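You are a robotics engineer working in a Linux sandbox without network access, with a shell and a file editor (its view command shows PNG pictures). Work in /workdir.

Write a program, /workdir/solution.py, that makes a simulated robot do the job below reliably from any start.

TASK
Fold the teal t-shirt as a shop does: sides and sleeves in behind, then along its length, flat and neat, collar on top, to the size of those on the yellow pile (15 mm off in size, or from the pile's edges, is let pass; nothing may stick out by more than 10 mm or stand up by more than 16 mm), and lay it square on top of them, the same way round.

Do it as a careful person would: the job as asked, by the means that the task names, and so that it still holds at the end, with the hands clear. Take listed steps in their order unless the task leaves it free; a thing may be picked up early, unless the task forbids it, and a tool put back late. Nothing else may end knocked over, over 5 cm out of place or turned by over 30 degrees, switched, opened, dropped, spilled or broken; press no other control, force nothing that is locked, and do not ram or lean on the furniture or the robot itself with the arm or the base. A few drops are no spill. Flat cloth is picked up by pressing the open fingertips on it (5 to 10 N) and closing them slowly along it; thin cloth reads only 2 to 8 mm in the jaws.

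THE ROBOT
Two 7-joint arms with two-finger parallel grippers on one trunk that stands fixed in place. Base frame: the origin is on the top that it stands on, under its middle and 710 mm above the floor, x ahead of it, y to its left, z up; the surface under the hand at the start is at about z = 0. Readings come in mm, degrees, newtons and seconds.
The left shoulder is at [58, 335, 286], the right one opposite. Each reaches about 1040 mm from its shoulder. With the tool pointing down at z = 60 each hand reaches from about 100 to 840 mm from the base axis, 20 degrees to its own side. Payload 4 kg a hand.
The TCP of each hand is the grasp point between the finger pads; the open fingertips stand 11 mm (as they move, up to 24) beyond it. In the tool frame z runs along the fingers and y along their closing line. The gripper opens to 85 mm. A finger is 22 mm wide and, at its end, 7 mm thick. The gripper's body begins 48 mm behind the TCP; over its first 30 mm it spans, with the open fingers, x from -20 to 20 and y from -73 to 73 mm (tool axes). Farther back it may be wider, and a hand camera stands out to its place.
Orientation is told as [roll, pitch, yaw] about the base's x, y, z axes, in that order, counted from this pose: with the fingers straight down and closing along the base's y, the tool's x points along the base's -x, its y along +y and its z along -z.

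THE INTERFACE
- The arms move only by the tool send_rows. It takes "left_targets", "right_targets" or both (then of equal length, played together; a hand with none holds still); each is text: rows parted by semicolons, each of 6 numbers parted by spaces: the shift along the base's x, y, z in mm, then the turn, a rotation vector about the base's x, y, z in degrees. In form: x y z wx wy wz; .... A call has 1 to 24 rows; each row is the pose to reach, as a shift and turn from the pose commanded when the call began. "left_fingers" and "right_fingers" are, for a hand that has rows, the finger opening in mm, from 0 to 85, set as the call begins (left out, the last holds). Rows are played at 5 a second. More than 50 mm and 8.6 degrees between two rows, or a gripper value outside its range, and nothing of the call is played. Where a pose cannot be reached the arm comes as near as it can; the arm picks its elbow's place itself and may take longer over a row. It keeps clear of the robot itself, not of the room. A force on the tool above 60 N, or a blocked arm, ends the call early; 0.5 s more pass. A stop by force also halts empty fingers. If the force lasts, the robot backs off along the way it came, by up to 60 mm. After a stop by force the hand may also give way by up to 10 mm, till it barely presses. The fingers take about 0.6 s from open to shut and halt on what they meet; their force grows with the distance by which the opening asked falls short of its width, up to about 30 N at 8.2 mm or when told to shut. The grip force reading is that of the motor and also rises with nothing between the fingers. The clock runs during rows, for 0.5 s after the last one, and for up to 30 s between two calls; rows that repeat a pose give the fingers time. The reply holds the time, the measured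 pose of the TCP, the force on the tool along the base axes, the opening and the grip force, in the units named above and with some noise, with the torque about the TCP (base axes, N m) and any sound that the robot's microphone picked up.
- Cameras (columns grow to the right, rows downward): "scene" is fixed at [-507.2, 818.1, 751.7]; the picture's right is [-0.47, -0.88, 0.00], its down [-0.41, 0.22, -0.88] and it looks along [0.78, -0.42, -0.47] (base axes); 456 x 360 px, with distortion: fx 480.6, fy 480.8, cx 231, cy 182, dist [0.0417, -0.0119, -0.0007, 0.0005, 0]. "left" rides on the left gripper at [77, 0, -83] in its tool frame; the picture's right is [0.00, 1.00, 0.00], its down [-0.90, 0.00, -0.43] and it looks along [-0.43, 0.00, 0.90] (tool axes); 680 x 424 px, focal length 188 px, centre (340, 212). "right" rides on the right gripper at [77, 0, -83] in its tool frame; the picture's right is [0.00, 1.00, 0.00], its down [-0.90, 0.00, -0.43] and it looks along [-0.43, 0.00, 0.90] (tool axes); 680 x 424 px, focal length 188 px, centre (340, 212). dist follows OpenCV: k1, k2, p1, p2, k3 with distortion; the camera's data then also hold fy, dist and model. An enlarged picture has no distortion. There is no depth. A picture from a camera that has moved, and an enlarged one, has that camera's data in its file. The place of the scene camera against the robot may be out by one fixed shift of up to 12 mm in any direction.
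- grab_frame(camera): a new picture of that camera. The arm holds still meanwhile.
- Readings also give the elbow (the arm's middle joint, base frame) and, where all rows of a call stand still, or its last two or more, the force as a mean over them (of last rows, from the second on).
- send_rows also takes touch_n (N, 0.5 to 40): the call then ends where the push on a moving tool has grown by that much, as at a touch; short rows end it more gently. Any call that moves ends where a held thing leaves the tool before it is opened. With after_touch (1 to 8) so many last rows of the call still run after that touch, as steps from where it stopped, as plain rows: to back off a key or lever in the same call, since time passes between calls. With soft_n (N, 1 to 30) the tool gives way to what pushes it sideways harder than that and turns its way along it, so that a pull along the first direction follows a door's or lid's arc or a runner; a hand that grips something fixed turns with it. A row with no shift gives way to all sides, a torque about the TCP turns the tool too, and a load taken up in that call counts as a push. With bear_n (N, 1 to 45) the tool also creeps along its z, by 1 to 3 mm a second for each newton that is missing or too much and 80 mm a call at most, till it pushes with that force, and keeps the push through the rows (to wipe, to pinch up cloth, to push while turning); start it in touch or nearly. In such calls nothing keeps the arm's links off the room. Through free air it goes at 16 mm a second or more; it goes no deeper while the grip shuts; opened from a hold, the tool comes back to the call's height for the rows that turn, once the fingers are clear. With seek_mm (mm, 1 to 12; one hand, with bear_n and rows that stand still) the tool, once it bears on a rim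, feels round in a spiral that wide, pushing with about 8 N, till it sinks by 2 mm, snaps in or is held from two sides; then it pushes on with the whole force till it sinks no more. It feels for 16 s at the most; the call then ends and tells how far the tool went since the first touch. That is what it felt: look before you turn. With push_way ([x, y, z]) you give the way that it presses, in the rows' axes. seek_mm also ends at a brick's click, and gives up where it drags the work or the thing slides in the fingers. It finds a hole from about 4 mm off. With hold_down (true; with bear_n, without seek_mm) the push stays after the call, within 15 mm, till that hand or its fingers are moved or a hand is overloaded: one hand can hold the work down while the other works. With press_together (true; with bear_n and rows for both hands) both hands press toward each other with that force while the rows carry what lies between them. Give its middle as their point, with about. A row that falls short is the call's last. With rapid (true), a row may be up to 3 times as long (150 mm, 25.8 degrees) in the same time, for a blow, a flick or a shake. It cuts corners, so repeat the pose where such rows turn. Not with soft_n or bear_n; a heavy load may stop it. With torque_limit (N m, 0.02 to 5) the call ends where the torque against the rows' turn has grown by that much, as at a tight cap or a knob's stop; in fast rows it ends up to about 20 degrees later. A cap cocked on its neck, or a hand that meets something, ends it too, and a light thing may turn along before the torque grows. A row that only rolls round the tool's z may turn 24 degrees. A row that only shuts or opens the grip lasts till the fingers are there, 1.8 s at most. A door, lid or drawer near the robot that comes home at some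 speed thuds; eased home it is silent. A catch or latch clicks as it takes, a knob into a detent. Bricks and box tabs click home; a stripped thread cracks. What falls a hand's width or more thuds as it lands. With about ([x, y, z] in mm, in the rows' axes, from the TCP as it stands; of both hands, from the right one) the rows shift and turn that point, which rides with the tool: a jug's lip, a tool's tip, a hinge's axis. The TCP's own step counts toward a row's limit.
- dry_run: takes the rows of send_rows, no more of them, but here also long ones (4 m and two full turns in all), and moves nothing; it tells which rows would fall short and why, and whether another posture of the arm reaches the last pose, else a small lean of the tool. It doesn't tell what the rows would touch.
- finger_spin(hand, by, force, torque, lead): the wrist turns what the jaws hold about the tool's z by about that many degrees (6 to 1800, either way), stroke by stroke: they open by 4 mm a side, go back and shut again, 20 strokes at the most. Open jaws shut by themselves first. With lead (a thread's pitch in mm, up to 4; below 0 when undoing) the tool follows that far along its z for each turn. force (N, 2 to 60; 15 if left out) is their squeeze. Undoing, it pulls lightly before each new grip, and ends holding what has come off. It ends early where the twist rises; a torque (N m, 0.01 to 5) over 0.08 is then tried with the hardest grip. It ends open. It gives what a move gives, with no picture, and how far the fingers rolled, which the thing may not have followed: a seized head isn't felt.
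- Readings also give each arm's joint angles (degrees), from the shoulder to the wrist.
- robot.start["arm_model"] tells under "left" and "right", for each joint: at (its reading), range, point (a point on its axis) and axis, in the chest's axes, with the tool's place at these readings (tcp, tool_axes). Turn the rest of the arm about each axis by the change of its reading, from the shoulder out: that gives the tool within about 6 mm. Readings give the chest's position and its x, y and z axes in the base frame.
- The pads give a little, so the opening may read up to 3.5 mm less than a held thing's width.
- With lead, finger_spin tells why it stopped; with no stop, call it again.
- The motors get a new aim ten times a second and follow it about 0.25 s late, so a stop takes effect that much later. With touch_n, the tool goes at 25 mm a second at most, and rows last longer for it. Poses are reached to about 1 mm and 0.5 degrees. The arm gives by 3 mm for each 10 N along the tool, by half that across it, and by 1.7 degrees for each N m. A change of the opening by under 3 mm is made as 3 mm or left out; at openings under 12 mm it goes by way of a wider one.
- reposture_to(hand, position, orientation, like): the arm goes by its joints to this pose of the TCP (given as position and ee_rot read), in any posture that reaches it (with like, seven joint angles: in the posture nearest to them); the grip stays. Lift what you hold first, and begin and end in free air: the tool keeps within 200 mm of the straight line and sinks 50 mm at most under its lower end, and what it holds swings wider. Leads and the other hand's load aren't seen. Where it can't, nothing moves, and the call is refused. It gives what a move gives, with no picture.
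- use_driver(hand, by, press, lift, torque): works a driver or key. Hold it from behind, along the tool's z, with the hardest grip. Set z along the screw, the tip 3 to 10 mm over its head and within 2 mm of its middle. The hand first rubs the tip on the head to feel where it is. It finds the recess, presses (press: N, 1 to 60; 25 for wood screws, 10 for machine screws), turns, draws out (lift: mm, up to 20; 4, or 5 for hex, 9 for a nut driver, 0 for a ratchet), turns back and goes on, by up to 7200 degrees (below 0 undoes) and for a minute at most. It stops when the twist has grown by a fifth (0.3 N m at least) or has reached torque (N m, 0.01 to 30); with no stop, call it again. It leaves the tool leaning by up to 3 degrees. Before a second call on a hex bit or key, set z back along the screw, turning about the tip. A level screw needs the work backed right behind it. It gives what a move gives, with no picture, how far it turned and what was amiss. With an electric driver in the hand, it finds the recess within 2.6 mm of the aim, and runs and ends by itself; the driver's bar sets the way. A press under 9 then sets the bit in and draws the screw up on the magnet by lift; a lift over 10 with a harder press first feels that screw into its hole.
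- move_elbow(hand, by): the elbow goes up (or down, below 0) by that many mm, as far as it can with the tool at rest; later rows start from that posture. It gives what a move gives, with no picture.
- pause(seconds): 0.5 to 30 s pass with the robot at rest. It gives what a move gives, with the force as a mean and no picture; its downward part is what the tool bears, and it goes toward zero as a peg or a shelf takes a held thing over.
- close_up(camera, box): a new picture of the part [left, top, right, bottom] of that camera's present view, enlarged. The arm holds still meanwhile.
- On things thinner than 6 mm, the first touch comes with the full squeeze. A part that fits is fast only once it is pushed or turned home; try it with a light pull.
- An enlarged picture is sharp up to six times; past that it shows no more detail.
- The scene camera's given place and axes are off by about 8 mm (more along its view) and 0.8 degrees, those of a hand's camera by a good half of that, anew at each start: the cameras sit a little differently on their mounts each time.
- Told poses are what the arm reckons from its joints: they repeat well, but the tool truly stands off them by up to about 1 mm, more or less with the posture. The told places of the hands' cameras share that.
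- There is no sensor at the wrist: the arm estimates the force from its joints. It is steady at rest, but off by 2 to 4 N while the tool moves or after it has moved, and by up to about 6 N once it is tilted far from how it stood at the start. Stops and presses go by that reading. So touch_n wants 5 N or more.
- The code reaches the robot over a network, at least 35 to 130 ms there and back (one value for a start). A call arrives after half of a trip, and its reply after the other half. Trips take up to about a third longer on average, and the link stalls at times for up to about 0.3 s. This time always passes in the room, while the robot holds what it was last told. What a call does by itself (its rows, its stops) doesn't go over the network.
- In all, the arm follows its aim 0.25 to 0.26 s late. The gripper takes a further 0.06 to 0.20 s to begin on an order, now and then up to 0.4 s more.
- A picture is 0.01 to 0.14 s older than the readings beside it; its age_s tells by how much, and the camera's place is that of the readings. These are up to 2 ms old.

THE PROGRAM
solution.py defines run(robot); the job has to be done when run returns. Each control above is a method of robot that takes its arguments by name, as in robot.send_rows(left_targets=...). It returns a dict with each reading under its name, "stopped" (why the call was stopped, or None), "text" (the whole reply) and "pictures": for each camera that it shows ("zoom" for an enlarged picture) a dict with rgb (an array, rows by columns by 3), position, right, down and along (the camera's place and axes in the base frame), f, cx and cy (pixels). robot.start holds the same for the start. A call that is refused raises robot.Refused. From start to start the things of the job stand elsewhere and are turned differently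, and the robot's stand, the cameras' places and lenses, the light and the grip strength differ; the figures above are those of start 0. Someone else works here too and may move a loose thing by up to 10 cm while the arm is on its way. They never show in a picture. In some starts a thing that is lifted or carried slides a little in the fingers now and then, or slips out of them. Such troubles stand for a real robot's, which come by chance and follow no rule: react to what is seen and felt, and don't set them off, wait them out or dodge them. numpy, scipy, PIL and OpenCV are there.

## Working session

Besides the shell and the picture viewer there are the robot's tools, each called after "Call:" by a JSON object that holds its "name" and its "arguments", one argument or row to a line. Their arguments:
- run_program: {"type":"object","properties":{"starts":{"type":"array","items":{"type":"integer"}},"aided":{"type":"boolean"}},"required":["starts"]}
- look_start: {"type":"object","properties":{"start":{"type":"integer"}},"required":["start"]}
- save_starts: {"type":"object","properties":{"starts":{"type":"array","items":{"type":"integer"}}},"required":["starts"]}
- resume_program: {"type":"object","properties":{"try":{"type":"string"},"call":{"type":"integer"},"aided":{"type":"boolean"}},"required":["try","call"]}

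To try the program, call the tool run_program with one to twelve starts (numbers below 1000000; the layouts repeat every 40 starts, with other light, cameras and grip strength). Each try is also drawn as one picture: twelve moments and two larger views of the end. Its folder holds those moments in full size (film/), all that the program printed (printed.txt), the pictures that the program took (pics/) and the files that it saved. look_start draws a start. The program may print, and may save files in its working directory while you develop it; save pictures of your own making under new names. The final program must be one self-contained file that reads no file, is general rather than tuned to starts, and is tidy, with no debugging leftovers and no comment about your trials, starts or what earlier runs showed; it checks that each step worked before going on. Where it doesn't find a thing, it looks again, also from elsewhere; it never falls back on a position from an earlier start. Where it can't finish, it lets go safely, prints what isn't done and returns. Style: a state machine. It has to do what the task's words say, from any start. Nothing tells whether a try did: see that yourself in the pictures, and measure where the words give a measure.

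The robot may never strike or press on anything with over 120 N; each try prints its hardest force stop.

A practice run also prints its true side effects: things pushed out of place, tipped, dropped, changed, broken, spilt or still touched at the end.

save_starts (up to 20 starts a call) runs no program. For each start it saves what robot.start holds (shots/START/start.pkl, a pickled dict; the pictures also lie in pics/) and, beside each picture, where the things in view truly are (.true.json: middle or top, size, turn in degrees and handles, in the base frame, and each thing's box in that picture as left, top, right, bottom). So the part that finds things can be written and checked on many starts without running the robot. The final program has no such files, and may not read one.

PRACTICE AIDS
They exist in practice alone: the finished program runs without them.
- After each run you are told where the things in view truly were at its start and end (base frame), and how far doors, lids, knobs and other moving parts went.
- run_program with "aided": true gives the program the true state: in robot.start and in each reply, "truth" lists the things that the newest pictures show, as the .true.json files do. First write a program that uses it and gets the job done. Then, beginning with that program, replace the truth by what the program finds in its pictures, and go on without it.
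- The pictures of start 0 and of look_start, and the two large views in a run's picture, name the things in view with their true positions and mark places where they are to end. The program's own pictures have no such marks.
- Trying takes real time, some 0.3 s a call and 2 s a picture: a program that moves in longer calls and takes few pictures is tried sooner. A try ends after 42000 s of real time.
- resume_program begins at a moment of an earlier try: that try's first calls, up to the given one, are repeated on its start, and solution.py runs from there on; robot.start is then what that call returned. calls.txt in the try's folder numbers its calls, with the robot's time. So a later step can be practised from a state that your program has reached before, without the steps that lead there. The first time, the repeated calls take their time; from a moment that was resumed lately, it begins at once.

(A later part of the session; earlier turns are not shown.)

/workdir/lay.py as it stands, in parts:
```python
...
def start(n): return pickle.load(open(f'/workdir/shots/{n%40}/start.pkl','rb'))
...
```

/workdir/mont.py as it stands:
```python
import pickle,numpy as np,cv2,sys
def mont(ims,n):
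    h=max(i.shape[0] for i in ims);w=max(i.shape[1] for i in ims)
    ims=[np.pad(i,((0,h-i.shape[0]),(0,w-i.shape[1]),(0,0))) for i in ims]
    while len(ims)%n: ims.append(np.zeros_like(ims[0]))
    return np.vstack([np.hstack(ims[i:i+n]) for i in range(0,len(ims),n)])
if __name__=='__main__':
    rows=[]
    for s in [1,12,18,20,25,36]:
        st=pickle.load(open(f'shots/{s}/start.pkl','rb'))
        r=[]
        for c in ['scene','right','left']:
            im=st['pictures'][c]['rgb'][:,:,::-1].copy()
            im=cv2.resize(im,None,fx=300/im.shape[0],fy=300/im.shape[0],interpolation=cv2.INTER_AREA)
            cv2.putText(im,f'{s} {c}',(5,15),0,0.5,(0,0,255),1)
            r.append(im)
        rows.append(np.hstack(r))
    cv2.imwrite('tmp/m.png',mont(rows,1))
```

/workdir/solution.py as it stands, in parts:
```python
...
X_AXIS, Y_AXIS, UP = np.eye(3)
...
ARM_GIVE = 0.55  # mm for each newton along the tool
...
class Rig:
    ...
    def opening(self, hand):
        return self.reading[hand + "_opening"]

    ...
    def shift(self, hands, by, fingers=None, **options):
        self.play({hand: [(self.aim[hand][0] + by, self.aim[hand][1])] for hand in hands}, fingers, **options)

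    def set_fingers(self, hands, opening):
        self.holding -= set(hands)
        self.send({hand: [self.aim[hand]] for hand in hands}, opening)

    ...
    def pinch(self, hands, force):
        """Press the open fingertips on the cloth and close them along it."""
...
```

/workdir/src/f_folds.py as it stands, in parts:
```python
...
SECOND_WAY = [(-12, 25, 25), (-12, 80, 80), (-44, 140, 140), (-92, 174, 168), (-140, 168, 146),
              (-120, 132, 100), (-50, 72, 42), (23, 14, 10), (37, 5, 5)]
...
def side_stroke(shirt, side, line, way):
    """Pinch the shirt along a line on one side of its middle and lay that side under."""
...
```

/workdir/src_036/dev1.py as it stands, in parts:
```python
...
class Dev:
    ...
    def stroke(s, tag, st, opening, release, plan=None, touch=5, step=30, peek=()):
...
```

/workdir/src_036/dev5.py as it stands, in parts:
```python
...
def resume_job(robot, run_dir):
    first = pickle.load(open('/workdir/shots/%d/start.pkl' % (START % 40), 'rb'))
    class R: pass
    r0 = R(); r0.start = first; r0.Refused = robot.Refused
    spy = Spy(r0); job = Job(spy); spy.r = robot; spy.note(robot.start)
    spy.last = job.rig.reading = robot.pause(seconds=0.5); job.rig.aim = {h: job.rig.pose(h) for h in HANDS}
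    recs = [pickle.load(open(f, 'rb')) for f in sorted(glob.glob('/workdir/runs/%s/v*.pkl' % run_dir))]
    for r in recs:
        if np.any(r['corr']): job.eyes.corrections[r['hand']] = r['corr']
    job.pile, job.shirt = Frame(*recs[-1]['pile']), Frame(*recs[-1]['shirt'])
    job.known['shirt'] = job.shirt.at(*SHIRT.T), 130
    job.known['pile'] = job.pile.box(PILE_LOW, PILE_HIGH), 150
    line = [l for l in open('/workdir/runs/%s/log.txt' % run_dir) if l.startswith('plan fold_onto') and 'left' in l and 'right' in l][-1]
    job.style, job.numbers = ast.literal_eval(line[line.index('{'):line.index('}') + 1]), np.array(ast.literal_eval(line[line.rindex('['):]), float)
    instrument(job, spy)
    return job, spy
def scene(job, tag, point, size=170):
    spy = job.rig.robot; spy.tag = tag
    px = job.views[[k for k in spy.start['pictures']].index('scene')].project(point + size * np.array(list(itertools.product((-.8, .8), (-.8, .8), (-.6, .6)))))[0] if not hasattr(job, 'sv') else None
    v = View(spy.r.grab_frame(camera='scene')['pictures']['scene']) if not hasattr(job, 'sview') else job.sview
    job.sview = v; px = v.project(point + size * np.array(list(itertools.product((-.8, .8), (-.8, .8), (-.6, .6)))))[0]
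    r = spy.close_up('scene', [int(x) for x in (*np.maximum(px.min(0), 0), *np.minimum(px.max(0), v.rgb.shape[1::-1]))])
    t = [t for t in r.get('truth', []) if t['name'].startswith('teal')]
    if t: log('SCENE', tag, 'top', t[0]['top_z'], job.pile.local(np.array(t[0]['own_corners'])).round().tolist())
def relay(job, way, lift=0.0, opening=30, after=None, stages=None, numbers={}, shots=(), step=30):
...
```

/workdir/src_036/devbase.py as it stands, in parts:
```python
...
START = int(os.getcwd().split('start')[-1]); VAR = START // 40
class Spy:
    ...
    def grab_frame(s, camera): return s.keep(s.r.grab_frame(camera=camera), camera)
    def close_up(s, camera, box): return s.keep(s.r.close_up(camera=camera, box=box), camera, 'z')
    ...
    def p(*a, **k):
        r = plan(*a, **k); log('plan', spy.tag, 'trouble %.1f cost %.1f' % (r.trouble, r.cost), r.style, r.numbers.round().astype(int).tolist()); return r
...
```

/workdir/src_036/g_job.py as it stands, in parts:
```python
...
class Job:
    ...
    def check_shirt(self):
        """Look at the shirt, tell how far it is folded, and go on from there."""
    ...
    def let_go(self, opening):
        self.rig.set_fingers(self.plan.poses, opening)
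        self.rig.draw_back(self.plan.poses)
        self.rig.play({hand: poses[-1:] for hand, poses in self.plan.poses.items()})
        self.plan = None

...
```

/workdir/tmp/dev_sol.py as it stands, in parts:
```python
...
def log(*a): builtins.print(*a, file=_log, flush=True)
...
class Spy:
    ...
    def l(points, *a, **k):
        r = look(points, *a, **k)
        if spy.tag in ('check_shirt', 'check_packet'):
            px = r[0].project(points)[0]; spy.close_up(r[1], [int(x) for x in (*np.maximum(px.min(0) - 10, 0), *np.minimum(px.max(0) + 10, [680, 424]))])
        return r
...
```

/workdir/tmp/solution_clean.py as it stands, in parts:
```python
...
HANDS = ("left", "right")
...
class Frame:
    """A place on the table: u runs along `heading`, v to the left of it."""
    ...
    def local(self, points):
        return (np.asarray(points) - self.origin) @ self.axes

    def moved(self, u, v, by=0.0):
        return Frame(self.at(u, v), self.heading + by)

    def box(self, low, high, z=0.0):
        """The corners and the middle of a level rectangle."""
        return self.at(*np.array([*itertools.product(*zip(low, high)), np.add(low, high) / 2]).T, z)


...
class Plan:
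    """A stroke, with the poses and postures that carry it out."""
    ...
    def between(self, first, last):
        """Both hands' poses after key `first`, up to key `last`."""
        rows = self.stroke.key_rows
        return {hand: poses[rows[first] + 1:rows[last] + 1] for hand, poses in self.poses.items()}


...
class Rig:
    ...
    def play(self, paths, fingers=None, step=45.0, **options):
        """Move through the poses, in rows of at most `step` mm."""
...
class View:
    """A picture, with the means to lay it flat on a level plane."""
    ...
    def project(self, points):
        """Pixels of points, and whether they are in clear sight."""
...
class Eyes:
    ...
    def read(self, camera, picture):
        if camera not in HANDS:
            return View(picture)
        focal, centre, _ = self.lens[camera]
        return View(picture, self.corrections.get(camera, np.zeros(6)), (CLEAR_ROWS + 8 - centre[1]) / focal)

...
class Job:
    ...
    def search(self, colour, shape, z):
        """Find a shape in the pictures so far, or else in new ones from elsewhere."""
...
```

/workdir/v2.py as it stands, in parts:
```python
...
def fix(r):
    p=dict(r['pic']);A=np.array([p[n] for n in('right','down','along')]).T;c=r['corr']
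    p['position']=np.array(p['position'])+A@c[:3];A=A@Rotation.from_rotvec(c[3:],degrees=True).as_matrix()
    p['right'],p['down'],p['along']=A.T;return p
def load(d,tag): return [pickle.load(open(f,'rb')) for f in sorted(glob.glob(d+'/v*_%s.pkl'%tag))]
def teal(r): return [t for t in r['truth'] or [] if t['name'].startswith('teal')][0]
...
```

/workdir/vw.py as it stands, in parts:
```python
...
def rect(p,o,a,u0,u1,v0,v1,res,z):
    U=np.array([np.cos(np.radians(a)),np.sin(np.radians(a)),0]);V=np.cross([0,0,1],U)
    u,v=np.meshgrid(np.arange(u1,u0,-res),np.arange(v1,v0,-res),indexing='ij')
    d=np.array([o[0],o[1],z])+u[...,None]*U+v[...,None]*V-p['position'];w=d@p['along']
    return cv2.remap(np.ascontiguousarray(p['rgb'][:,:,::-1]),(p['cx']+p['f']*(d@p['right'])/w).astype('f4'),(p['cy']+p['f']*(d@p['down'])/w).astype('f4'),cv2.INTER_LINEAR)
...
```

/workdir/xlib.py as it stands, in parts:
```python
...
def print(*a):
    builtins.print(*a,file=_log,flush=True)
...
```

View /workdir/runs/038_start2081/film.png

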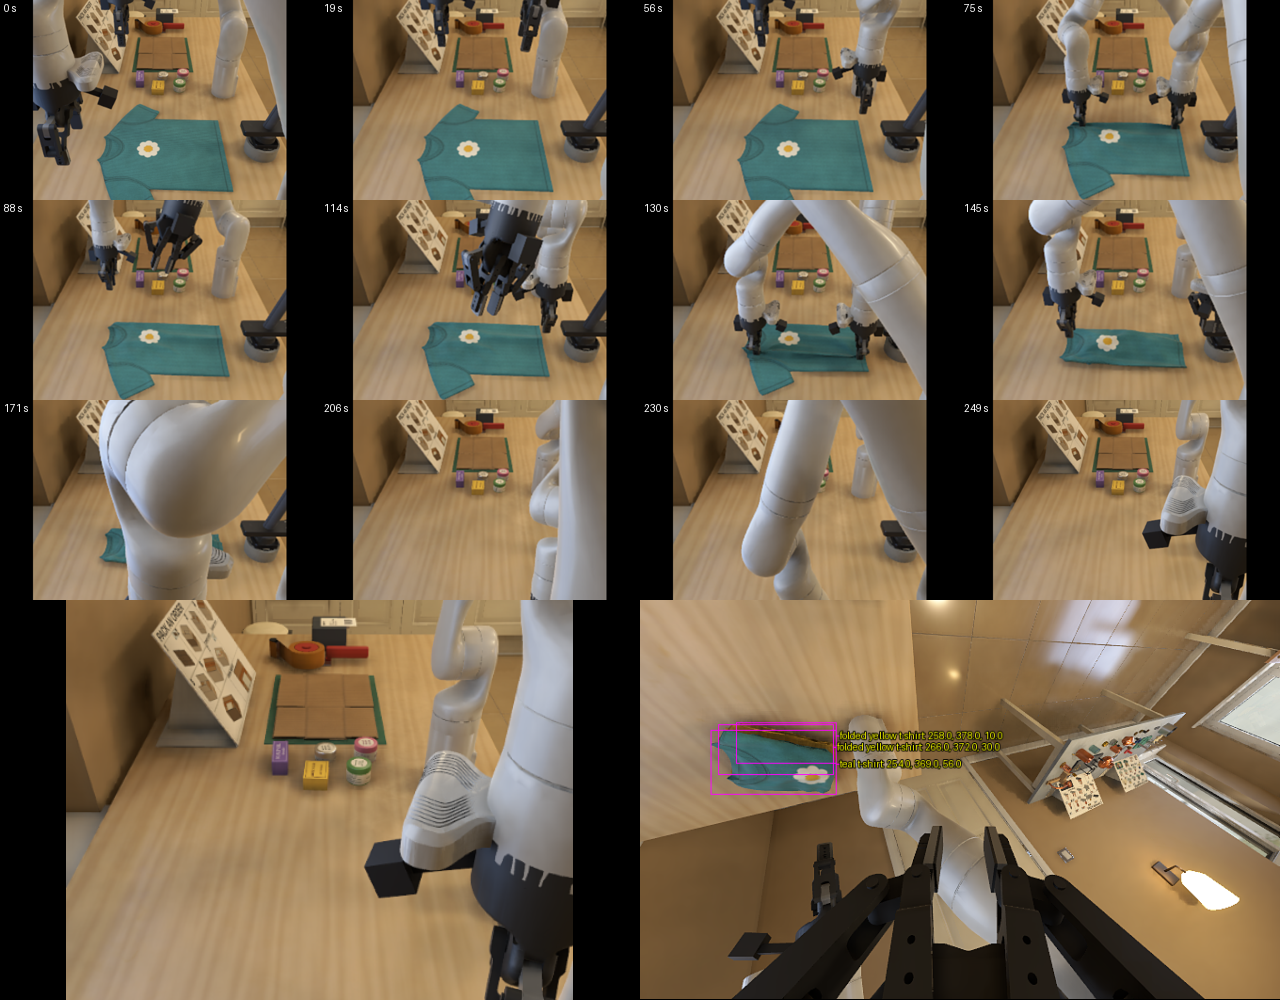

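```bash
cd /workdir; python - <<'EOF'
from v2 import *
import glob,solution as S,re
ims=[]
for n in (2081,2121):
    d='runs/038_start%d'%n
    Z=load(d,'check_shirtz');M=load(d,'measure_pile');o,h=M[-1]['shirt']
    for z in Z: ims.append(rect(fix(z),o,h,-30,420,-125,200 if z is Z[0] else 125,.9,9))
cv2.imwrite('tmp/m.png',np.hstack(ims))
for d in sorted(glob.glob('runs/03[458]*')):
    L=open(d+'/log.txt').read().split('\n');Z=load(d,'check_shirt')
    if len(Z)<2 or not Z[0]['truth']: continue
    jaws=['/'.join(re.search(r'op (\S+)',L[i+k])[1] for k in (1,2)) for i,l in enumerate(L) if l.startswith('shut')]
    print(d[-4:],[teal(z)['top_z'] for z in Z],jaws[:2],end=' | ')
EOF
echo; grep -A70 "STATE fold_second" runs/038_start2081/log.txt | grep -v "^   T" | cut -c1-150 | sed 's/ J .*//' | head -52
```

```text
1080 [18.0, 22.0] ['4.0/4.0', '4.0/3.3'] | 1086 [18.0, 23.0] ['3.6/3.6', '4.4/4.8'] | 1091 [19.0, 26.0] ['4.4/4.1', '4.1/3.3'] | 1092 [18.0, 25.0] ['4.4/3.6', '3.6/4.1'] | 1095 [18.0, 20.0] ['4.0/3.6', '4.0/4.0'] | 1099 [18.0, 28.0] ['4.4/4.4', '4.0/3.3'] | 1100 [18.0, 37.0] ['3.6/4.0', '4.3/2.6'] | 1103 [17.0, 25.0] ['3.6/3.6', '3.2/3.6'] | 1104 [19.0, 22.0] ['3.9/3.9', '3.9/3.7'] | 1111 [17.0, 26.0] ['4.2/3.0', '4.2/4.2'] | 1113 [20.0, 24.0] ['4.0/3.5', '4.0/4.0'] | 1117 [18.0, 23.0] ['3.6/3.1', '4.0/4.3'] | 1123 [19.0, 23.0] ['4.0/3.6', '4.4/3.6'] | 1126 [19.0, 26.0] ['4.0/3.7', '3.7/3.7'] | 1127 [17.0, 25.0] ['4.2/4.2', '3.0/3.0'] | 1132 [17.0, 22.0] ['4.4/4.0', '3.6/4.0'] | 1135 [18.0, 22.0] ['4.4/3.7', '3.7/4.1'] | 1139 [19.0, 21.0] ['4.2/3.4', '4.2/3.4'] | 1140 [18.0, 21.0] ['3.5/3.5', '3.5/3.5'] | 1143 [19.0, 21.0] ['3.6/4.0', '4.3/3.6'] | 1149 [18.0, 22.0] ['4.0/3.6', '4.0/3.6'] | 1151 [18.0, 22.0] ['4.0/3.6', '4.0/3.6'] | 1153 [20.0, 25.0] ['3.7/3.1',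 '4.1/4.1'] | 1180 [19.0, 26.0] ['3.5/4.5', '3.5/4.0'] | 2081 [18.0, 36.0] ['4.3/4.1', '3.6/2.8'] | 2085 [18.0, 22.0] ['4.3/3.5', '4.3/4.1'] | 2089 [18.0, 22.0] ['3.9/3.9', '3.6/4.8'] | 2092 [16.0, 25.0] ['4.0/2.9', '2.9/3.2'] | 2098 [18.0, 25.0] ['3.6/4.3', '3.3/3.6'] | 2107 [17.0, 23.0] ['3.7/4.4', '4.1/3.7'] | 2121 [20.0, 23.0] ['4.0/4.0', '3.5/4.0'] | 2125 [18.0, 20.0] ['3.6/4.4', '3.6/3.6'] | 2129 [17.0, 20.0] ['4.5/4.5', '3.5/3.8'] | 2132 [18.0, 21.0] ['4.3/3.2', '4.3/4.1'] | 2138 [19.0, 22.0] ['3.5/4.0', '4.5/3.5'] | 2147 [19.0, 19.0] ['4.1/4.1', '4.1/3.5'] | 
STATE fold_second_side
plan fold_second_side trouble 0.0 cost 0.0 {'left': (-1, 1), 'right': (1, 0)} [-1, 1, 0, -1, 0, 0, -1, -3, 0, 0, 0, 0, 1, 0]
post t=101.8 real 864 
     left [307.0, 247.7, 383.1] [-21.0, -3.7, 121.8] F [0.8, -0.5, 0.1] op 24.4
     right [490.4, -173.1, 152.8] [-0.2, -0.1, -8.5] F [-0.9, -0.1, 2.2] op 23.9
post t=113.9 real 895 
     left [307.1, 247.0, 383.0] [-21.0, -3.7, 121.7] F [1.0, -0.4, 0.1] op 24.4
     right [135.4, 32.5, 149.7] [-0.3, -3.2, 176.7] F [0.8, -0.2, 1.4] op 23.9
post t=120.9 real 915 
     left [456.7, 14.6, 149.2] [0.1, -1.0, -3.1] F [0.5, 1.5, -0.4] op 24.4
     right [135.7, 32.6, 149.7] [-0.3, -3.3, 176.7] F [0.8, -0.3, 1.4] op 23.9
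rows t=121.9 real 920 
     left [456.6, 14.1, 73.8] [0.1, -1.0, -3.1] F [0.2, 0.4, -1.1] op 30.4
     right [135.8, 32.9, 74.7] [0.0, -3.3, 176.6] F [0.6, -0.3, 0.9] op 30.0
  new_place ('teal', None)
rows t=123.1 real 933 
     left [455.8, 15.0, 29.6] [0.1, -1.0, -3.0] F [2.8, 0.7, -1.2] op 30.4
     right [135.1, 32.2, 29.2] [0.0, -3.3, 176.7] F [0.1, -1.1, 1.8] op 30.0
rows t=124.2 real 969 
     left [456.0, 14.6, 25.5] [-0.1, -1.0, -3.1] F [-1.7, 0.5, 10.5] op 30.8
     right [135.2, 32.6, 26.2] [-0.1, -3.2, 176.7] F [-0.5, -1.2, 5.0] op 30.0
shut t=129.8 real 1160 
     left [457.0, 14.1, 26.4] [-0.2, -1.1, -3.2] F [0.6, -1.4, 7.3] op 3.6
     right [136.1, 32.8, 27.0] [-0.2, -3.2, 176.7] F [0.1, 0.6, 6.3] op 2.8
rows t=130.7 real 1194 
     left [455.7, 2.8, 49.1] [0.0, -1.0, -3.2] F [-0.2, 0.9, -1.3] op 3.6
     right [135.4, 20.1, 51.4] [-0.1, -3.3, 176.6] F [1.9, -0.7, 0.3] op 2.8
rows t=134.3 real 1304 
     left [450.6, -114.7, 174.0] [0.0, -0.9, -3.2] F [-0.4, -1.4, -0.5] op 3.6
     right [128.5, -97.0, 147.2] [-0.1, -3.3, 176.7] F [1.2, -0.5, 1.9] op 2.8
rows t=136.8 real 1388 
     left [458.6, 51.8, 29.5] [-0.6, -0.9, -3.3] F [0.4, -0.2, 0.3] op 3.6
     right [137.4, 70.2, 29.5] [0.1, -3.3, 176.7] F [0.5, 0.7, 1.9] op 2.8
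rows t=138.8 real 1451 
     left [457.5, 52.2, 29.3] [-0.6, -0.9, -3.3] F [0.9, -1.1, -0.6] op 23.7
     right [137.4, 70.1, 29.4] [0.0, -3.3, 176.7] F [0.5, 0.6, 2.0] op 23.7
rows t=139.5 real 1468 
     left [457.1, 52.2, 61.7] [-0.6, -0.9, -3.3] F [0.7, 0.9, -1.2] op 23.7
     right [139.0, 69.8, 61.9] [-0.1, -3.3, 176.7] F [-0.2, -1.7, 2.1] op 23.7
rows t=140.7 real 1472 
     left [457.8, 51.7, 149.1] [-0.3, -1.2, -3.2] F [3.2, -0.3, -1.4] op 23.7
     right [137.5, 69.4, 150.0] [0.0, -3.3, 176.7] F [0.6, -1.1, 0.2] op 23.7
  shirt ([110.9, 7.9], -3.1) pile ([176.5, 411.6], -24.9)
STATE check_shirt
post t=145.0 real 1482 
     left [457.8, 51.8, 148.8] [-0.2, -1.1, -3.2] F [2.6, 0.0, -2.0] op 23.7
     right [75.5, 46.1, 160.7] [-2.6, -2.1, -122.6] F [1.3, -0.7, 1.3] op 23.7
post t=150.2 real 1496 
     left [302.0, 67.8, 220.7] [5.0, 0.9, 82.1] F [0.2, 0.3, -1.7] op 23.7
     right [75.6, 46.1, 160.6] [-2.6, -2.2, -122.6] F [1.1, -0.5, 1.4] op 23.7
  trace seen 1.00
  best_match share 0.41 overlap 0.64
```

View /workdir/tmp/m.png

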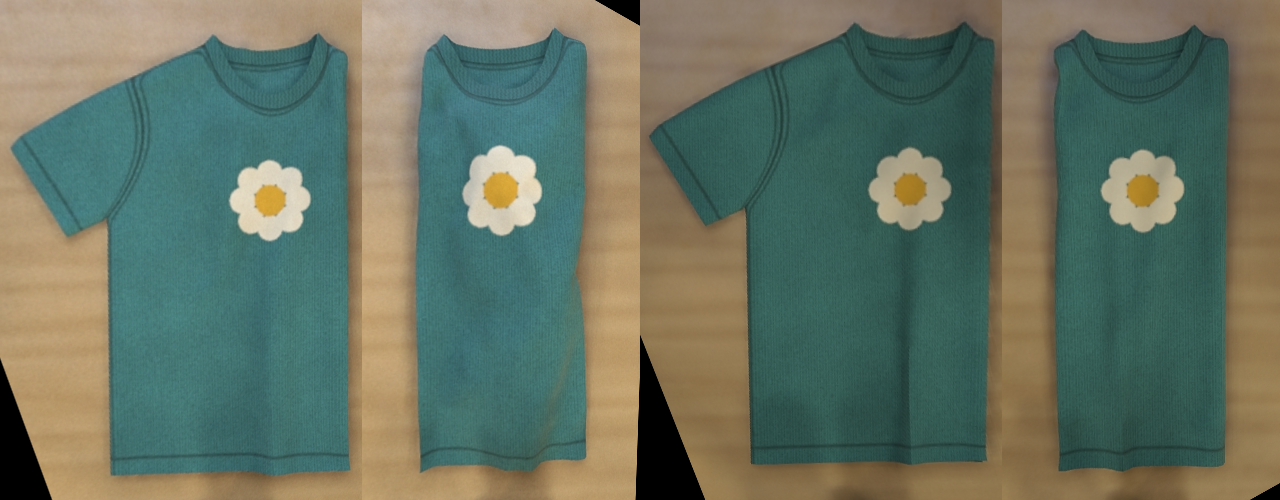

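```bash
cd /workdir; sed -n 36,62p runs/038_start2081/calls.txt | cut -c1-120; grep -B3 "STATE fold_second" runs/038_start2081/log.txt | cut -c1-200; echo; sed -n 36,62p runs/034_start1100/calls.txt | cut -c1-100;  grep -B1 -A1 "STATE fold_second" runs/034_start1100/log.txt | cut -c1-200; ls runs/038_start2081; ls tmp/queue | tail -3; ls runs/033*; cat mk.sh q.py | head -30
```

```text
36 136.8 s send_rows
37 138.8 s send_rows
38 139.5 s send_rows
39 140.7 s send_rows
40 145.0 s reposture_to
41 150.2 s reposture_to
42 150.3 s grab_frame
43 150.5 s close_up
44 157.2 s reposture_to
45 157.2 s grab_frame
46 171.2 s reposture_to
47 184.1 s reposture_to
48 185.7 s send_rows
49 185.7 s grab_frame
50 185.8 s grab_frame
51 186.9 s send_rows
52 188.0 s send_rows
53 193.6 s send_rows
54 194.6 s send_rows
55 197.4 s send_rows
56 199.9 s send_rows
57 200.0 s grab_frame
58 200.1 s grab_frame
59 202.6 s send_rows
60 204.8 s send_rows
61 205.9 s send_rows
62 206.7 s send_rows
  best_match share 0.93 overlap 0.97
  best_match share 0.96 overlap 0.69
  shirt ([108.1, -44.0], -3.1) pile ([176.5, 411.6], -24.9)
STATE fold_second_side

36 121.0 s send_rows
37 121.9 s send_rows
38 122.9 s send_rows
39 126.2 s reposture_to
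40 131.8 s reposture_to
41 132.0 s grab_frame
42 132.1 s close_up
43 138.9 s reposture_to
44 139.1 s grab_frame
45 181.1 s reposture_to
46 185.3 s reposture_to
47 186.9 s send_rows
48 187.0 s grab_frame
49 187.2 s grab_frame
50 188.1 s send_rows
51 189.3 s send_rows
52 191.8 s send_rows
53 192.8 s send_rows
54 196.2 s send_rows
55 199.2 s send_rows
56 199.3 s grab_frame
57 199.5 s grab_frame
58 202.7 s send_rows
59 203.9 s send_rows
60 204.7 s send_rows
61 205.8 s send_rows
62 214.4 s reposture_to
  shirt ([185.7, -224.3], 53.6) pile ([-111.0, 108.3], 56.6)
STATE fold_second_side
plan fold_second_side trouble 0.0 cost 0.5 {'left': (-1, 0), 'right': (1, 0)} [3, 0, 0, 1, 0, 1, -3, -13, 0, -1, -1, 0, 1, 1]
calls.txt
film
film.png
log.txt
pics
printed.txt
solution.py
v00_measure_shirt.pkl
v01_measure_shirt.pkl
v02_find_pile.pkl
v03_fold_first_side.pkl
v04_fold_first_side.pkl
v05_check_shirt.pkl
v06_check_shirtz.pkl
v07_fold_second_side.pkl
v08_fold_second_side.pkl
v09_check_shirt.pkl
v10_check_shirtz.pkl
v11_measure_pile.pkl
v12_fold_onto_pile.pkl
v13_fold_onto_pile.pkl
v14_fold_onto_pile.pkl
v15_fold_onto_pile.pkl
v16_check_packet.pkl
v17_check_packetz.pkl
calls.txt
exp.py
film
film.png
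log.txt
pics
printed.txt
solution.py
v00_layz.pkl
v01_layz.pkl
v02_check_packet.pkl
v03_check_packetz.pkl
v04_layz.pkl
v05_check_packet.pkl
v06_check_packetz.pkl
v07_end.pkl
v08_endz.pkl
v09_end.pkl
v10_endz.pkl
v11_end.pkl
v12_endz.pkl
v13_end.pkl
v14_endz.pkl
#!/bin/bash
for n in "$@"; do (OMP_NUM_THREADS=1 V=1 timeout 570 python mock1.py $n 2>&1 | grep -v "^     \|^rows\|^post\|^   T\|^  shirt" > tmp/o$n.txt) & done; wait
for n in "$@"; do cat tmp/o$n.txt | cut -c1-170; done
import sys,os,glob
def queue(run,*bodies):
    for f in glob.glob('/workdir/tmp/queue/*'): os.remove(f)
    for i,b in enumerate(bodies):
        open('/workdir/tmp/queue/%02d.py'%i,'w').write("job,spy=resume_job(robot,'%s')\nW=LAYING_WAYS[0][0]\n%s\n"%(run,b))
```

```bash
cd /workdir; cat > src/dev9.py <<'EOF'
def second(robot, run_dir, way=None, shots=False, step=30, after=None):
    job, spy = resume_job(robot, run_dir); rig = job.rig
    r = [pickle.load(open(f, 'rb')) for f in sorted(glob.glob('/workdir/runs/%s/v*_fold_second_side.pkl' % run_dir))][0]
    job.shirt, job.side, job.folds = Frame(*r['shirt']), -1, 1; base = job.shirt
    line = [l for l in open('/workdir/runs/%s/log.txt' % run_dir) if l.startswith('plan fold_second')][-1]
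    style, numbers = ast.literal_eval(line[line.index('{'):line.index('}') + 1]), np.array(ast.literal_eval(line[line.rindex('['):]), float)
    lines = np.array([77.5, 77.0]) if run_dir < '037' else np.array([78.0, 77.5])
    plan = job.plan = Plan(job.planner, side_stroke(job.shirt, 1, lines, way or SECOND_WAY), style, numbers, job.room)
    rig.holding = set(HANDS); log('WAY', way, step)
    def shot():
        spy.tag = 'lay'; v = View(spy.start['pictures']['scene']); px = v.project(np.vstack([base.box((-20, -90), (420, 150), z) for z in (0, 150)]))[0]
        spy.close_up('scene', [int(x) for x in (*np.maximum(px.min(0), 0), *np.minimum(px.max(0), v.rgb.shape[1::-1]))])
        for h in HANDS: spy.grab_frame(h)
        t = spy.truth['shirt']; log('OWN', t['top_z'], base.local(np.array([*t['own_corners'], t['neck']])).round().astype(int).tolist())
    rig.play(plan.between(1, 2), step=30)
    if shots:
        for k in range(2, len(plan.stroke.key_rows) - 2): rig.play(plan.between(k, k + 1), step=step); shot()
    else: rig.play(plan.between(2, -2), step=step)
    if after: after(job, plan)
    job.let_go(24); job.folds = 2; job.shirt = job.shirt.moved(0, 52)
    job.check_shirt(); t = spy.truth['shirt']; spy.tag = 'measure_pile'; spy.grab_frame('scene')
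    log('END', t['top_z'], job.shirt.local(np.array([*t['own_corners'], t['neck']])).round().astype(int).tolist())
    print('END', t['top_z'])
EOF
./build.sh g_job.py devbase.py dev5.py dev9.py; cat > q2.py <<'EOF'
import os,glob
def queue(*bodies):
    for f in glob.glob('/workdir/tmp/queue/*'): os.remove(f)
    for i,b in enumerate(bodies): open('/workdir/tmp/queue/%02d.py'%i,'w').write(b+'\n')
EOF
python -c "
from q2 import queue
queue(\"second(robot,'038_start2081',shots=True)\")"
```

```text
(no output)
```

Call:
{"name": "resume_program", "arguments": {
  "try": "038_start2081",
  "call": 33,
  "aided": true
}}

```text
start 2081: the program ran to its end; ended at 156 s after 42 calls; force stops 0; side effects: none; picture: runs/039_start2081/film.png
truly, at the start (base frame, mm): teal t-shirt middle [319.0, -3.0, 2.0], its own corners (two of the hem, then the upper outer ends) [[118.0, 153.0, 2.0], [109.0, -148.0, 3.0], [413.0, -236.0, 3.0], [426.0, 224.0, 3.0]], the middle of its top edge [499.0, -8.0, 2.0], 100% lying open; folded yellow t-shirt middle [266.0, 372.0, 30.0], turned -114.0 degrees; yellow shampoo bar box middle [330.0, -343.0, 15.0], turned -93.0 degrees; folded yellow t-shirt middle [258.0, 378.0, 10.0], turned -116.0 degrees; purple scalp oil box middle [410.0, -410.0, 17.0], turned -88.0 degrees; green curl butter jar middle [240.0, -350.0, 21.0], turned -97.0 degrees; silver edge balm tin middle [310.0, -435.0, 14.0], turned -81.0 degrees
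truly, at the end (base frame, mm): teal t-shirt middle [326.0, -14.0, 11.0], its own corners (two of the hem, then the upper outer ends) [[128.0, 16.0, 2.0], [127.0, -8.0, 6.0], [426.0, 54.0, 1.0], [399.0, -39.0, 5.0]], the middle of its top edge [498.0, -17.0, 2.0], 46% lying open; folded yellow t-shirt middle [266.0, 372.0, 30.0], turned -114.0 degrees; folded yellow t-shirt middle [258.0, 378.0, 10.0], turned -116.0 degrees; green curl butter jar middle [240.0, -350.0, 21.0], turned -97.0 degrees
END 36.0
```

```bash
cd /workdir; cat > sv.py <<'EOF'
import sys,glob,pickle,cv2,numpy as np
from mont import mont
d=sys.argv[1];print(''.join(l for l in open(d+'/log.txt') if l.startswith(('OWN','END','WAY'))))
R=[pickle.load(open(f,'rb')) for f in sorted(glob.glob(d+'/v*_lay*.pkl'))];ims=[]
for r in R:
    im=r['pic']['rgb'][:,:,::-1];im=cv2.resize(im,None,fx=200/im.shape[0],fy=200/im.shape[0],interpolation=cv2.INTER_AREA);ims.append(im)
cv2.imwrite('tmp/m.png',mont(ims,int(sys.argv[2]) if len(sys.argv)>2 else 3))
EOF
python sv.py runs/039_start2081
```

```text
WAY None 30
OWN 92.0 [[6, 66, 25], [9, 13, 2], [308, 85, 3], [309, 168, 2], [386, 23, 37]]
OWN 151.0 [[11, 30, 85], [12, 15, 2], [308, 85, 3], [297, 87, 14], [387, 10, 84]]
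OWN 182.0 [[13, -11, 112], [15, 15, 4], [308, 87, 3], [294, 38, 46], [388, -24, 114]]
OWN 177.0 [[15, -54, 92], [23, 10, 8], [307, 87, 3], [296, -8, 42], [389, -63, 111]]
OWN 142.0 [[18, -53, 49], [24, 9, 8], [308, 87, 3], [297, -10, 9], [390, -49, 75]]
OWN 82.0 [[18, -14, 20], [23, 10, 6], [308, 87, 4], [296, -10, 5], [383, 10, 14]]
OWN 37.0 [[14, 52, 6], [18, 34, 4], [311, 108, 1], [291, 11, 4], [386, 42, 2]]
OWN 37.0 [[15, 63, 3], [17, 38, 5], [311, 119, 1], [290, 22, 4], [387, 54, 2]]
END 36.0 [[6, 13, 2], [6, -11, 6], [302, 67, 1], [280, -27, 5], [377, 0, 2]]
```

View /workdir/tmp/m.png

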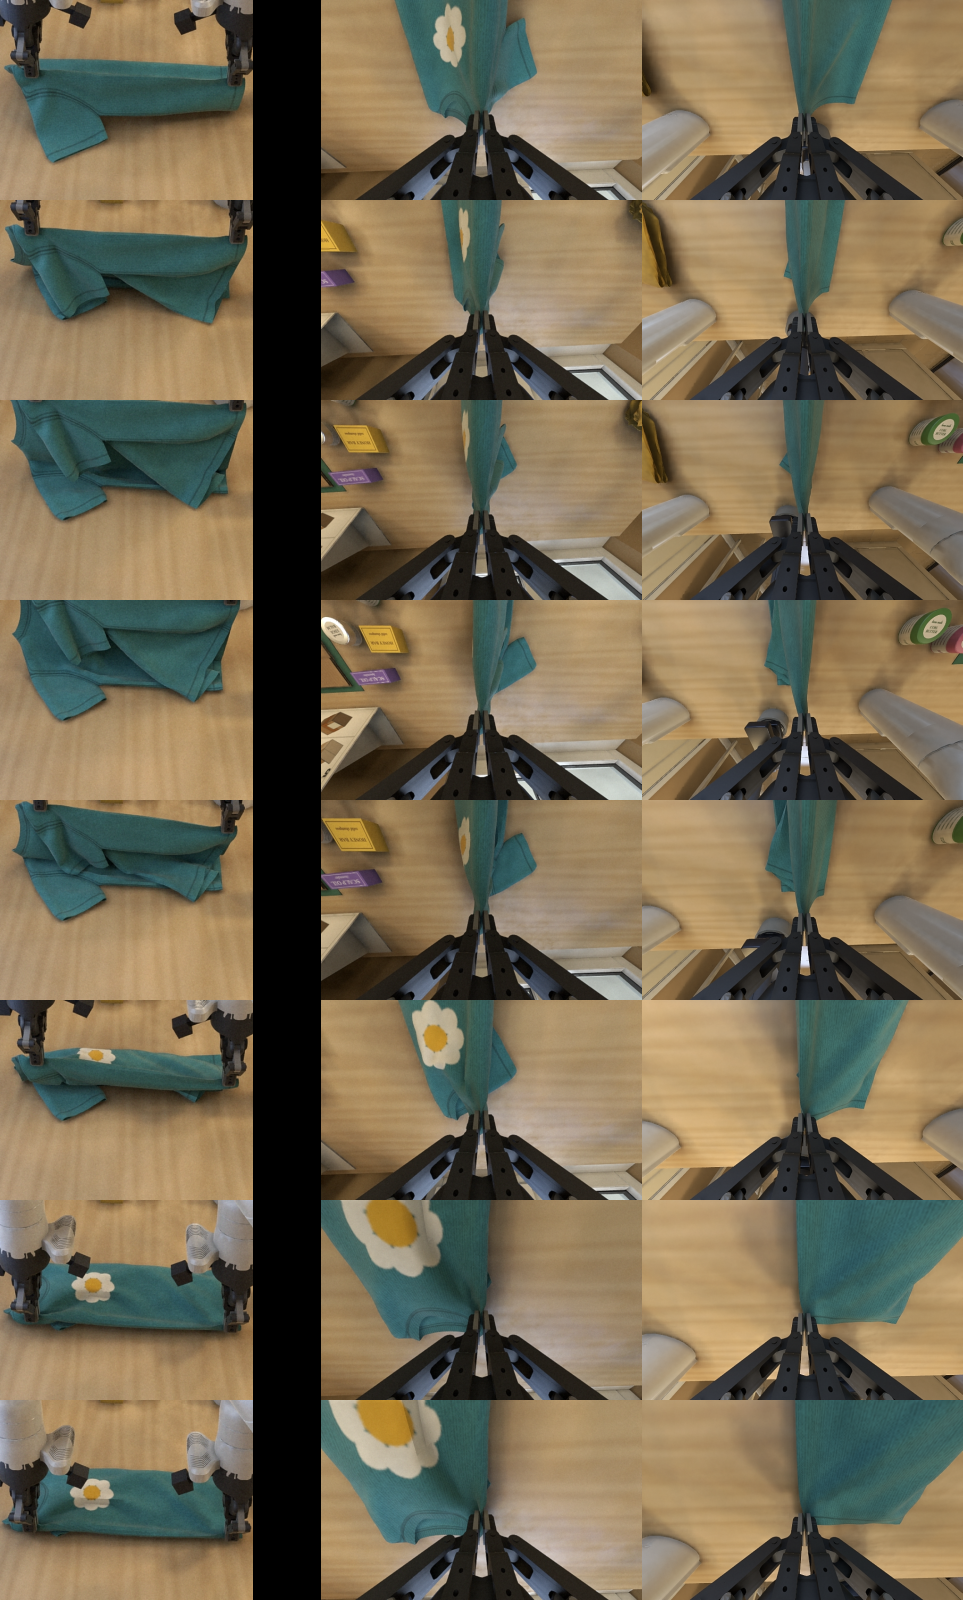

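```bash
cd /workdir; python - <<'EOF'
import glob,pickle,cv2,numpy as np
from mont import mont
R=[pickle.load(open(f,'rb')) for f in sorted(glob.glob('runs/039_start2081/v*_layz.pkl'))]
ims=[cv2.resize(r['pic']['rgb'][:,:,::-1],None,fx=430/r['pic']['rgb'].shape[0],fy=430/r['pic']['rgb'].shape[0],interpolation=cv2.INTER_AREA) for r in R[1:5]]
ims=[np.clip((i/255.)**.75*300,0,255).astype('u1')[:330] for i in ims]
cv2.imwrite('tmp/m.png',mont(ims,2));print(R[0]['pic']['rgb'].shape)
EOF
```

```text
(360, 456, 3)
```

View /workdir/tmp/m.png

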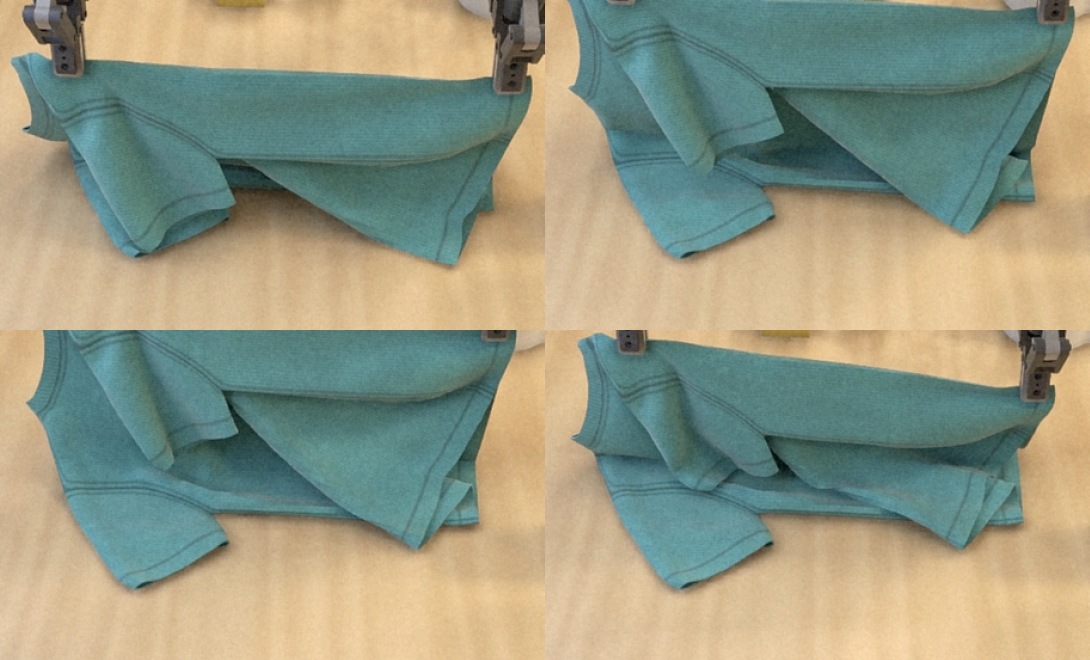

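```bash
cd /workdir; python - <<'EOF'
s=open('src/dev9.py').read()
s=s.replace("after=None):","after=None, pre=None):").replace("    rig.play(plan.between(1, 2), step=30)","    if pre: pre(job, plan)\n    rig.play(plan.between(1, 2), step=30)")
s+='''
def repinch(opening, force, hands=('right',)):
    def f(job, plan):
        rig = job.rig; down = {h: p[-1] for h, p in plan.between(0, 1).items()}
        for h in HANDS:
            if h not in hands: rig.aim[h] = (rig.aim[h][0] - ARM_GIVE * 7 * UP, rig.aim[h][1])
        rig.holding -= set(hands)
        if len(hands) == 1: rig.shift(hands, 12 * UP, 30)
        rig.set_fingers(hands, opening)
        rig.play({h: [(down[h][0] + 5 * UP, down[h][1])] for h in hands}); rig.pinch(hands, force)
        print('jaws', opening, force, [rig.opening(h) for h in HANDS])
    return f
def run(robot):
    d = {2081: '038_start2081', 1100: '034_start1100'}[START]
    if robot.start['left_opening'] < 10: second(robot, d, pre=repinch(37, 9))
    else: second(robot, d, pre=repinch(40, 7, HANDS))
'''
open('src/dev9.py','w').write(s)
EOF
./build.sh g_job.py devbase.py dev5.py dev9.py; python -m py_compile solution.py; sed -n 26,34p runs/034_start1100/calls.txt; sed -n 27,34p runs/038_start2081/calls.txt; grep -A2 "^shut" runs/034_start1100/log.txt | cut -c1-100 | sed -n 5,7p
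```

```text
26 104.3 s reposture_to
27 105.4 s send_rows
28 105.5 s grab_frame
29 105.7 s grab_frame
30 106.7 s send_rows
31 108.0 s send_rows
32 113.6 s send_rows
33 114.5 s send_rows
34 117.3 s send_rows
27 120.9 s reposture_to
28 121.9 s send_rows
29 121.9 s grab_frame
30 122.1 s grab_frame
31 123.1 s send_rows
32 124.2 s send_rows
33 129.8 s send_rows
34 130.7 s send_rows
shut t=113.6 real 1319 
     left [329.1, 98.3, 26.4] [0.2, -0.1, -126.5] F [3.3, 1.2, 7.1] op 4.3 J [42.3, 35.1, 2.6, 124.1
     right [139.0, -155.5, 28.1] [-0.2, -13.6, -126.6] F [-0.5, -1.6, 6.9] op 2.6 J [59.3, 32.6, -3.
```

Call:
{"name": "resume_program", "arguments": {
  "try": "038_start2081",
  "call": 33,
  "aided": true
}}

```text
start 2081: the program ran to its end; ended at 159 s after 17 calls; force stops 0; side effects: none; picture: runs/040_start2081/film.png
truly, at the start (base frame, mm): teal t-shirt middle [319.0, -3.0, 2.0], its own corners (two of the hem, then the upper outer ends) [[118.0, 153.0, 2.0], [109.0, -148.0, 3.0], [413.0, -236.0, 3.0], [426.0, 224.0, 3.0]], the middle of its top edge [499.0, -8.0, 2.0], 100% lying open; folded yellow t-shirt middle [266.0, 372.0, 30.0], turned -114.0 degrees; yellow shampoo bar box middle [330.0, -343.0, 15.0], turned -93.0 degrees; folded yellow t-shirt middle [258.0, 378.0, 10.0], turned -116.0 degrees; purple scalp oil box middle [410.0, -410.0, 17.0], turned -88.0 degrees; green curl butter jar middle [240.0, -350.0, 21.0], turned -97.0 degrees; silver edge balm tin middle [310.0, -435.0, 14.0], turned -81.0 degrees
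truly, at the end (base frame, mm): teal t-shirt middle [318.0, -5.0, 7.0], its own corners (two of the hem, then the upper outer ends) [[118.0, 26.0, 2.0], [118.0, 5.0, 2.0], [429.0, 50.0, 1.0], [398.0, -53.0, 5.0]], the middle of its top edge [492.0, -19.0, 2.0], 48% lying open; folded yellow t-shirt middle [266.0, 372.0, 30.0], turned -114.0 degrees; folded yellow t-shirt middle [258.0, 378.0, 10.0], turned -116.0 degrees; green curl butter jar middle [240.0, -350.0, 21.0], turned -97.0 degrees
jaws 37 9 [3.6, 4.8]
END 24.0
```

Call:
{"name": "resume_program", "arguments": {
  "try": "038_start2081",
  "call": 30,
  "aided": true
}}

```text
start 2081: the program ran to its end; ended at 151 s after 16 calls; force stops 0; side effects: none; picture: runs/041_start2081/film.png
truly, at the start (base frame, mm): teal t-shirt middle [319.0, -3.0, 2.0], its own corners (two of the hem, then the upper outer ends) [[118.0, 153.0, 2.0], [109.0, -148.0, 3.0], [413.0, -236.0, 3.0], [426.0, 224.0, 3.0]], the middle of its top edge [499.0, -8.0, 2.0], 100% lying open; folded yellow t-shirt middle [266.0, 372.0, 30.0], turned -114.0 degrees; yellow shampoo bar box middle [330.0, -343.0, 15.0], turned -93.0 degrees; folded yellow t-shirt middle [258.0, 378.0, 10.0], turned -116.0 degrees; purple scalp oil box middle [410.0, -410.0, 17.0], turned -88.0 degrees; green curl butter jar middle [240.0, -350.0, 21.0], turned -97.0 degrees; silver edge balm tin middle [310.0, -435.0, 14.0], turned -81.0 degrees
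truly, at the end (base frame, mm): teal t-shirt middle [320.0, -3.0, 7.0], its own corners (two of the hem, then the upper outer ends) [[117.0, 20.0, 2.0], [120.0, 2.0, 2.0], [426.0, 52.0, 1.0], [413.0, -66.0, 5.0]], the middle of its top edge [495.0, -10.0, 2.0], 48% lying open; folded yellow t-shirt middle [266.0, 372.0, 30.0], turned -114.0 degrees; folded yellow t-shirt middle [258.0, 378.0, 10.0], turned -116.0 degrees; green curl butter jar middle [240.0, -350.0, 21.0], turned -97.0 degrees
jaws 40 7 [4.1, 4.1]
END 23.0
```

Call:
{"name": "resume_program", "arguments": {
  "try": "034_start1100",
  "call": 32,
  "aided": true
}}

```text
start 1100: the program ran to its end; ended at 143 s after 17 calls; force stops 0; side effects: none; picture: runs/042_start1100/film.png
truly, at the start (base frame, mm): teal t-shirt middle [262.0, -28.0, 2.0], its own corners (two of the hem, then the upper outer ends) [[20.0, -106.0, 2.0], [264.0, -282.0, 2.0], [508.0, -81.0, 3.0], [135.0, 189.0, 3.0]], the middle of its top edge [368.0, 118.0, 2.0], 100% lying open; window handle middle [489.0, 357.0, 367.0], turned to 0.0 degrees (shut 0.0, open 90.0); yellow shampoo bar box middle [476.0, -292.0, 15.0], turned -48.0 degrees; green curl butter jar middle [417.0, -361.0, 21.0], turned -52.0 degrees; purple scalp oil box middle [580.0, -283.0, 17.0], turned -43.0 degrees; silver edge balm tin middle [527.0, -371.0, 14.0], turned -36.0 degrees; pink hair mask jar middle [463.0, -435.0, 21.0], turned -41.0 degrees; window sash middle [647.0, 304.0, 680.0], turned to 0.0 degrees (shut 0.0, open 80.0); brown carton left top flap middle [696.0, -421.0, 10.0], turned to 0.0 degrees (shut 90.0, open 0.0); brown carton left wall middle [636.0, -481.0, 10.0], turned to 2.0 degrees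 (shut 90.0, open 0.0)
truly, at the end (base frame, mm): teal t-shirt middle [266.0, -31.0, 8.0], its own corners (two of the hem, then the upper outer ends) [[125.0, -178.0, 2.0], [157.0, -197.0, 1.0], [283.0, 88.0, 1.0], [362.0, 12.0, 4.0]], the middle of its top edge [372.0, 109.0, 2.0], 49% lying open; window handle middle [489.0, 357.0, 367.0], turned to 0.0 degrees (shut 0.0, open 90.0); yellow shampoo bar box middle [476.0, -292.0, 15.0], turned -48.0 degrees; green curl butter jar middle [417.0, -361.0, 21.0], turned -52.0 degrees; purple scalp oil box middle [580.0, -283.0, 17.0], turned -43.0 degrees; folded yellow t-shirt middle [-58.0, 190.0, 30.0], turned -33.0 degrees; silver edge balm tin middle [527.0, -371.0, 14.0], turned -36.0 degrees; folded yellow t-shirt middle [-68.0, 190.0, 10.0], turned -36.0 degrees; pink hair mask jar middle [463.0, -435.0, 21.0], turned -41.0 degrees
truly, parts that move: window handle turns from 0 (shut) to 90 (open) degrees: 0 at the start, 0 to 0 on the way, 0 at the end; window sash turns from 0 (shut) to 80 (open) degrees: 0 at the start, 0 to 0 on the way, 0 at the end; brown carton left top flap turns from 90 (shut) to 0 (open) degrees: 0 at the start, 0 to 0 on the way, 0 at the end; brown carton left wall turns from 90 (shut) to 0 (open) degrees: 2 at the start, 2 to 2 on the way, 2 at the end
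jaws 37 9 [4.3, 4.0]
END 26.0
```

Call:
{"name": "resume_program", "arguments": {
  "try": "034_start1100",
  "call": 29,
  "aided": true
}}

```text
start 1100: the program ran to its end; ended at 136 s after 16 calls; force stops 0; side effects: none; picture: runs/043_start1100/film.png
truly, at the start (base frame, mm): teal t-shirt middle [262.0, -28.0, 2.0], its own corners (two of the hem, then the upper outer ends) [[20.0, -106.0, 2.0], [264.0, -282.0, 2.0], [508.0, -81.0, 3.0], [135.0, 189.0, 3.0]], the middle of its top edge [368.0, 118.0, 2.0], 100% lying open; window handle middle [489.0, 357.0, 367.0], turned to 0.0 degrees (shut 0.0, open 90.0); yellow shampoo bar box middle [476.0, -292.0, 15.0], turned -48.0 degrees; green curl butter jar middle [417.0, -361.0, 21.0], turned -52.0 degrees; purple scalp oil box middle [580.0, -283.0, 17.0], turned -43.0 degrees; silver edge balm tin middle [527.0, -371.0, 14.0], turned -36.0 degrees; pink hair mask jar middle [463.0, -435.0, 21.0], turned -41.0 degrees; window sash middle [647.0, 304.0, 680.0], turned to 0.0 degrees (shut 0.0, open 80.0); brown carton left top flap middle [696.0, -421.0, 10.0], turned to 0.0 degrees (shut 90.0, open 0.0); brown carton left wall middle [636.0, -481.0, 10.0], turned to 2.0 degrees (shut 90.0, open 0.0)
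truly, at the end (base frame, mm): teal t-shirt middle [270.0, -30.0, 7.0], its own corners (two of the hem, then the upper outer ends) [[134.0, -185.0, 2.0], [172.0, -201.0, 1.0], [287.0, 83.0, 1.0], [375.0, 15.0, 6.0]], the middle of its top edge [366.0, 115.0, 2.0], 50% lying open; window handle middle [489.0, 357.0, 367.0], turned to 0.0 degrees (shut 0.0, open 90.0); yellow shampoo bar box middle [476.0, -292.0, 15.0], turned -48.0 degrees; green curl butter jar middle [417.0, -361.0, 21.0], turned -52.0 degrees; purple scalp oil box middle [580.0, -283.0, 17.0], turned -43.0 degrees; folded yellow t-shirt middle [-58.0, 190.0, 30.0], turned -33.0 degrees; folded yellow t-shirt middle [-68.0, 190.0, 10.0], turned -36.0 degrees; silver edge balm tin middle [527.0, -371.0, 14.0], turned -36.0 degrees; pink hair mask jar middle [463.0, -435.0, 21.0], turned -41.0 degrees
truly, parts that move: window handle turns from 0 (shut) to 90 (open) degrees: 0 at the start, 0 to 0 on the way, 0 at the end; window sash turns from 0 (shut) to 80 (open) degrees: 0 at the start, 0 to 0 on the way, 0 at the end; brown carton left top flap turns from 90 (shut) to 0 (open) degrees: 0 at the start, 0 to 0 on the way, 0 at the end; brown carton left wall turns from 90 (shut) to 0 (open) degrees: 2 at the start, 2 to 2 on the way, 2 at the end
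jaws 40 7 [5.0, 5.0]
END 22.0
```

```bash
cd /workdir; python - <<'EOF'
from v2 import *
import glob,solution as S
ims=[]
for d in ('040_start2081','041_start2081','042_start1100','043_start1100'):
    d='runs/'+d
    Z=load(d,'check_shirtz');M=load(d,'measure_pile');o,h=M[-1]['shirt']
    ims.append(rect(fix(Z[-1]),o,h,-30,420,-125,125,1.1,9));print(d,[l.strip() for l in open(d+'/log.txt') if 'edge_line' in l or l.startswith('END')])
cv2.imwrite('tmp/m.png',np.hstack(ims))
EOF
```

```text
Traceback (most recent call last):
  File "<stdin>", line 2, in <module>
  File "/workdir/solution.py", line 1259, in <module>
    START = int(os.getcwd().split('start')[-1]); VAR = START // 40
ValueError: invalid literal for int() with base 10: '/workdir'
```

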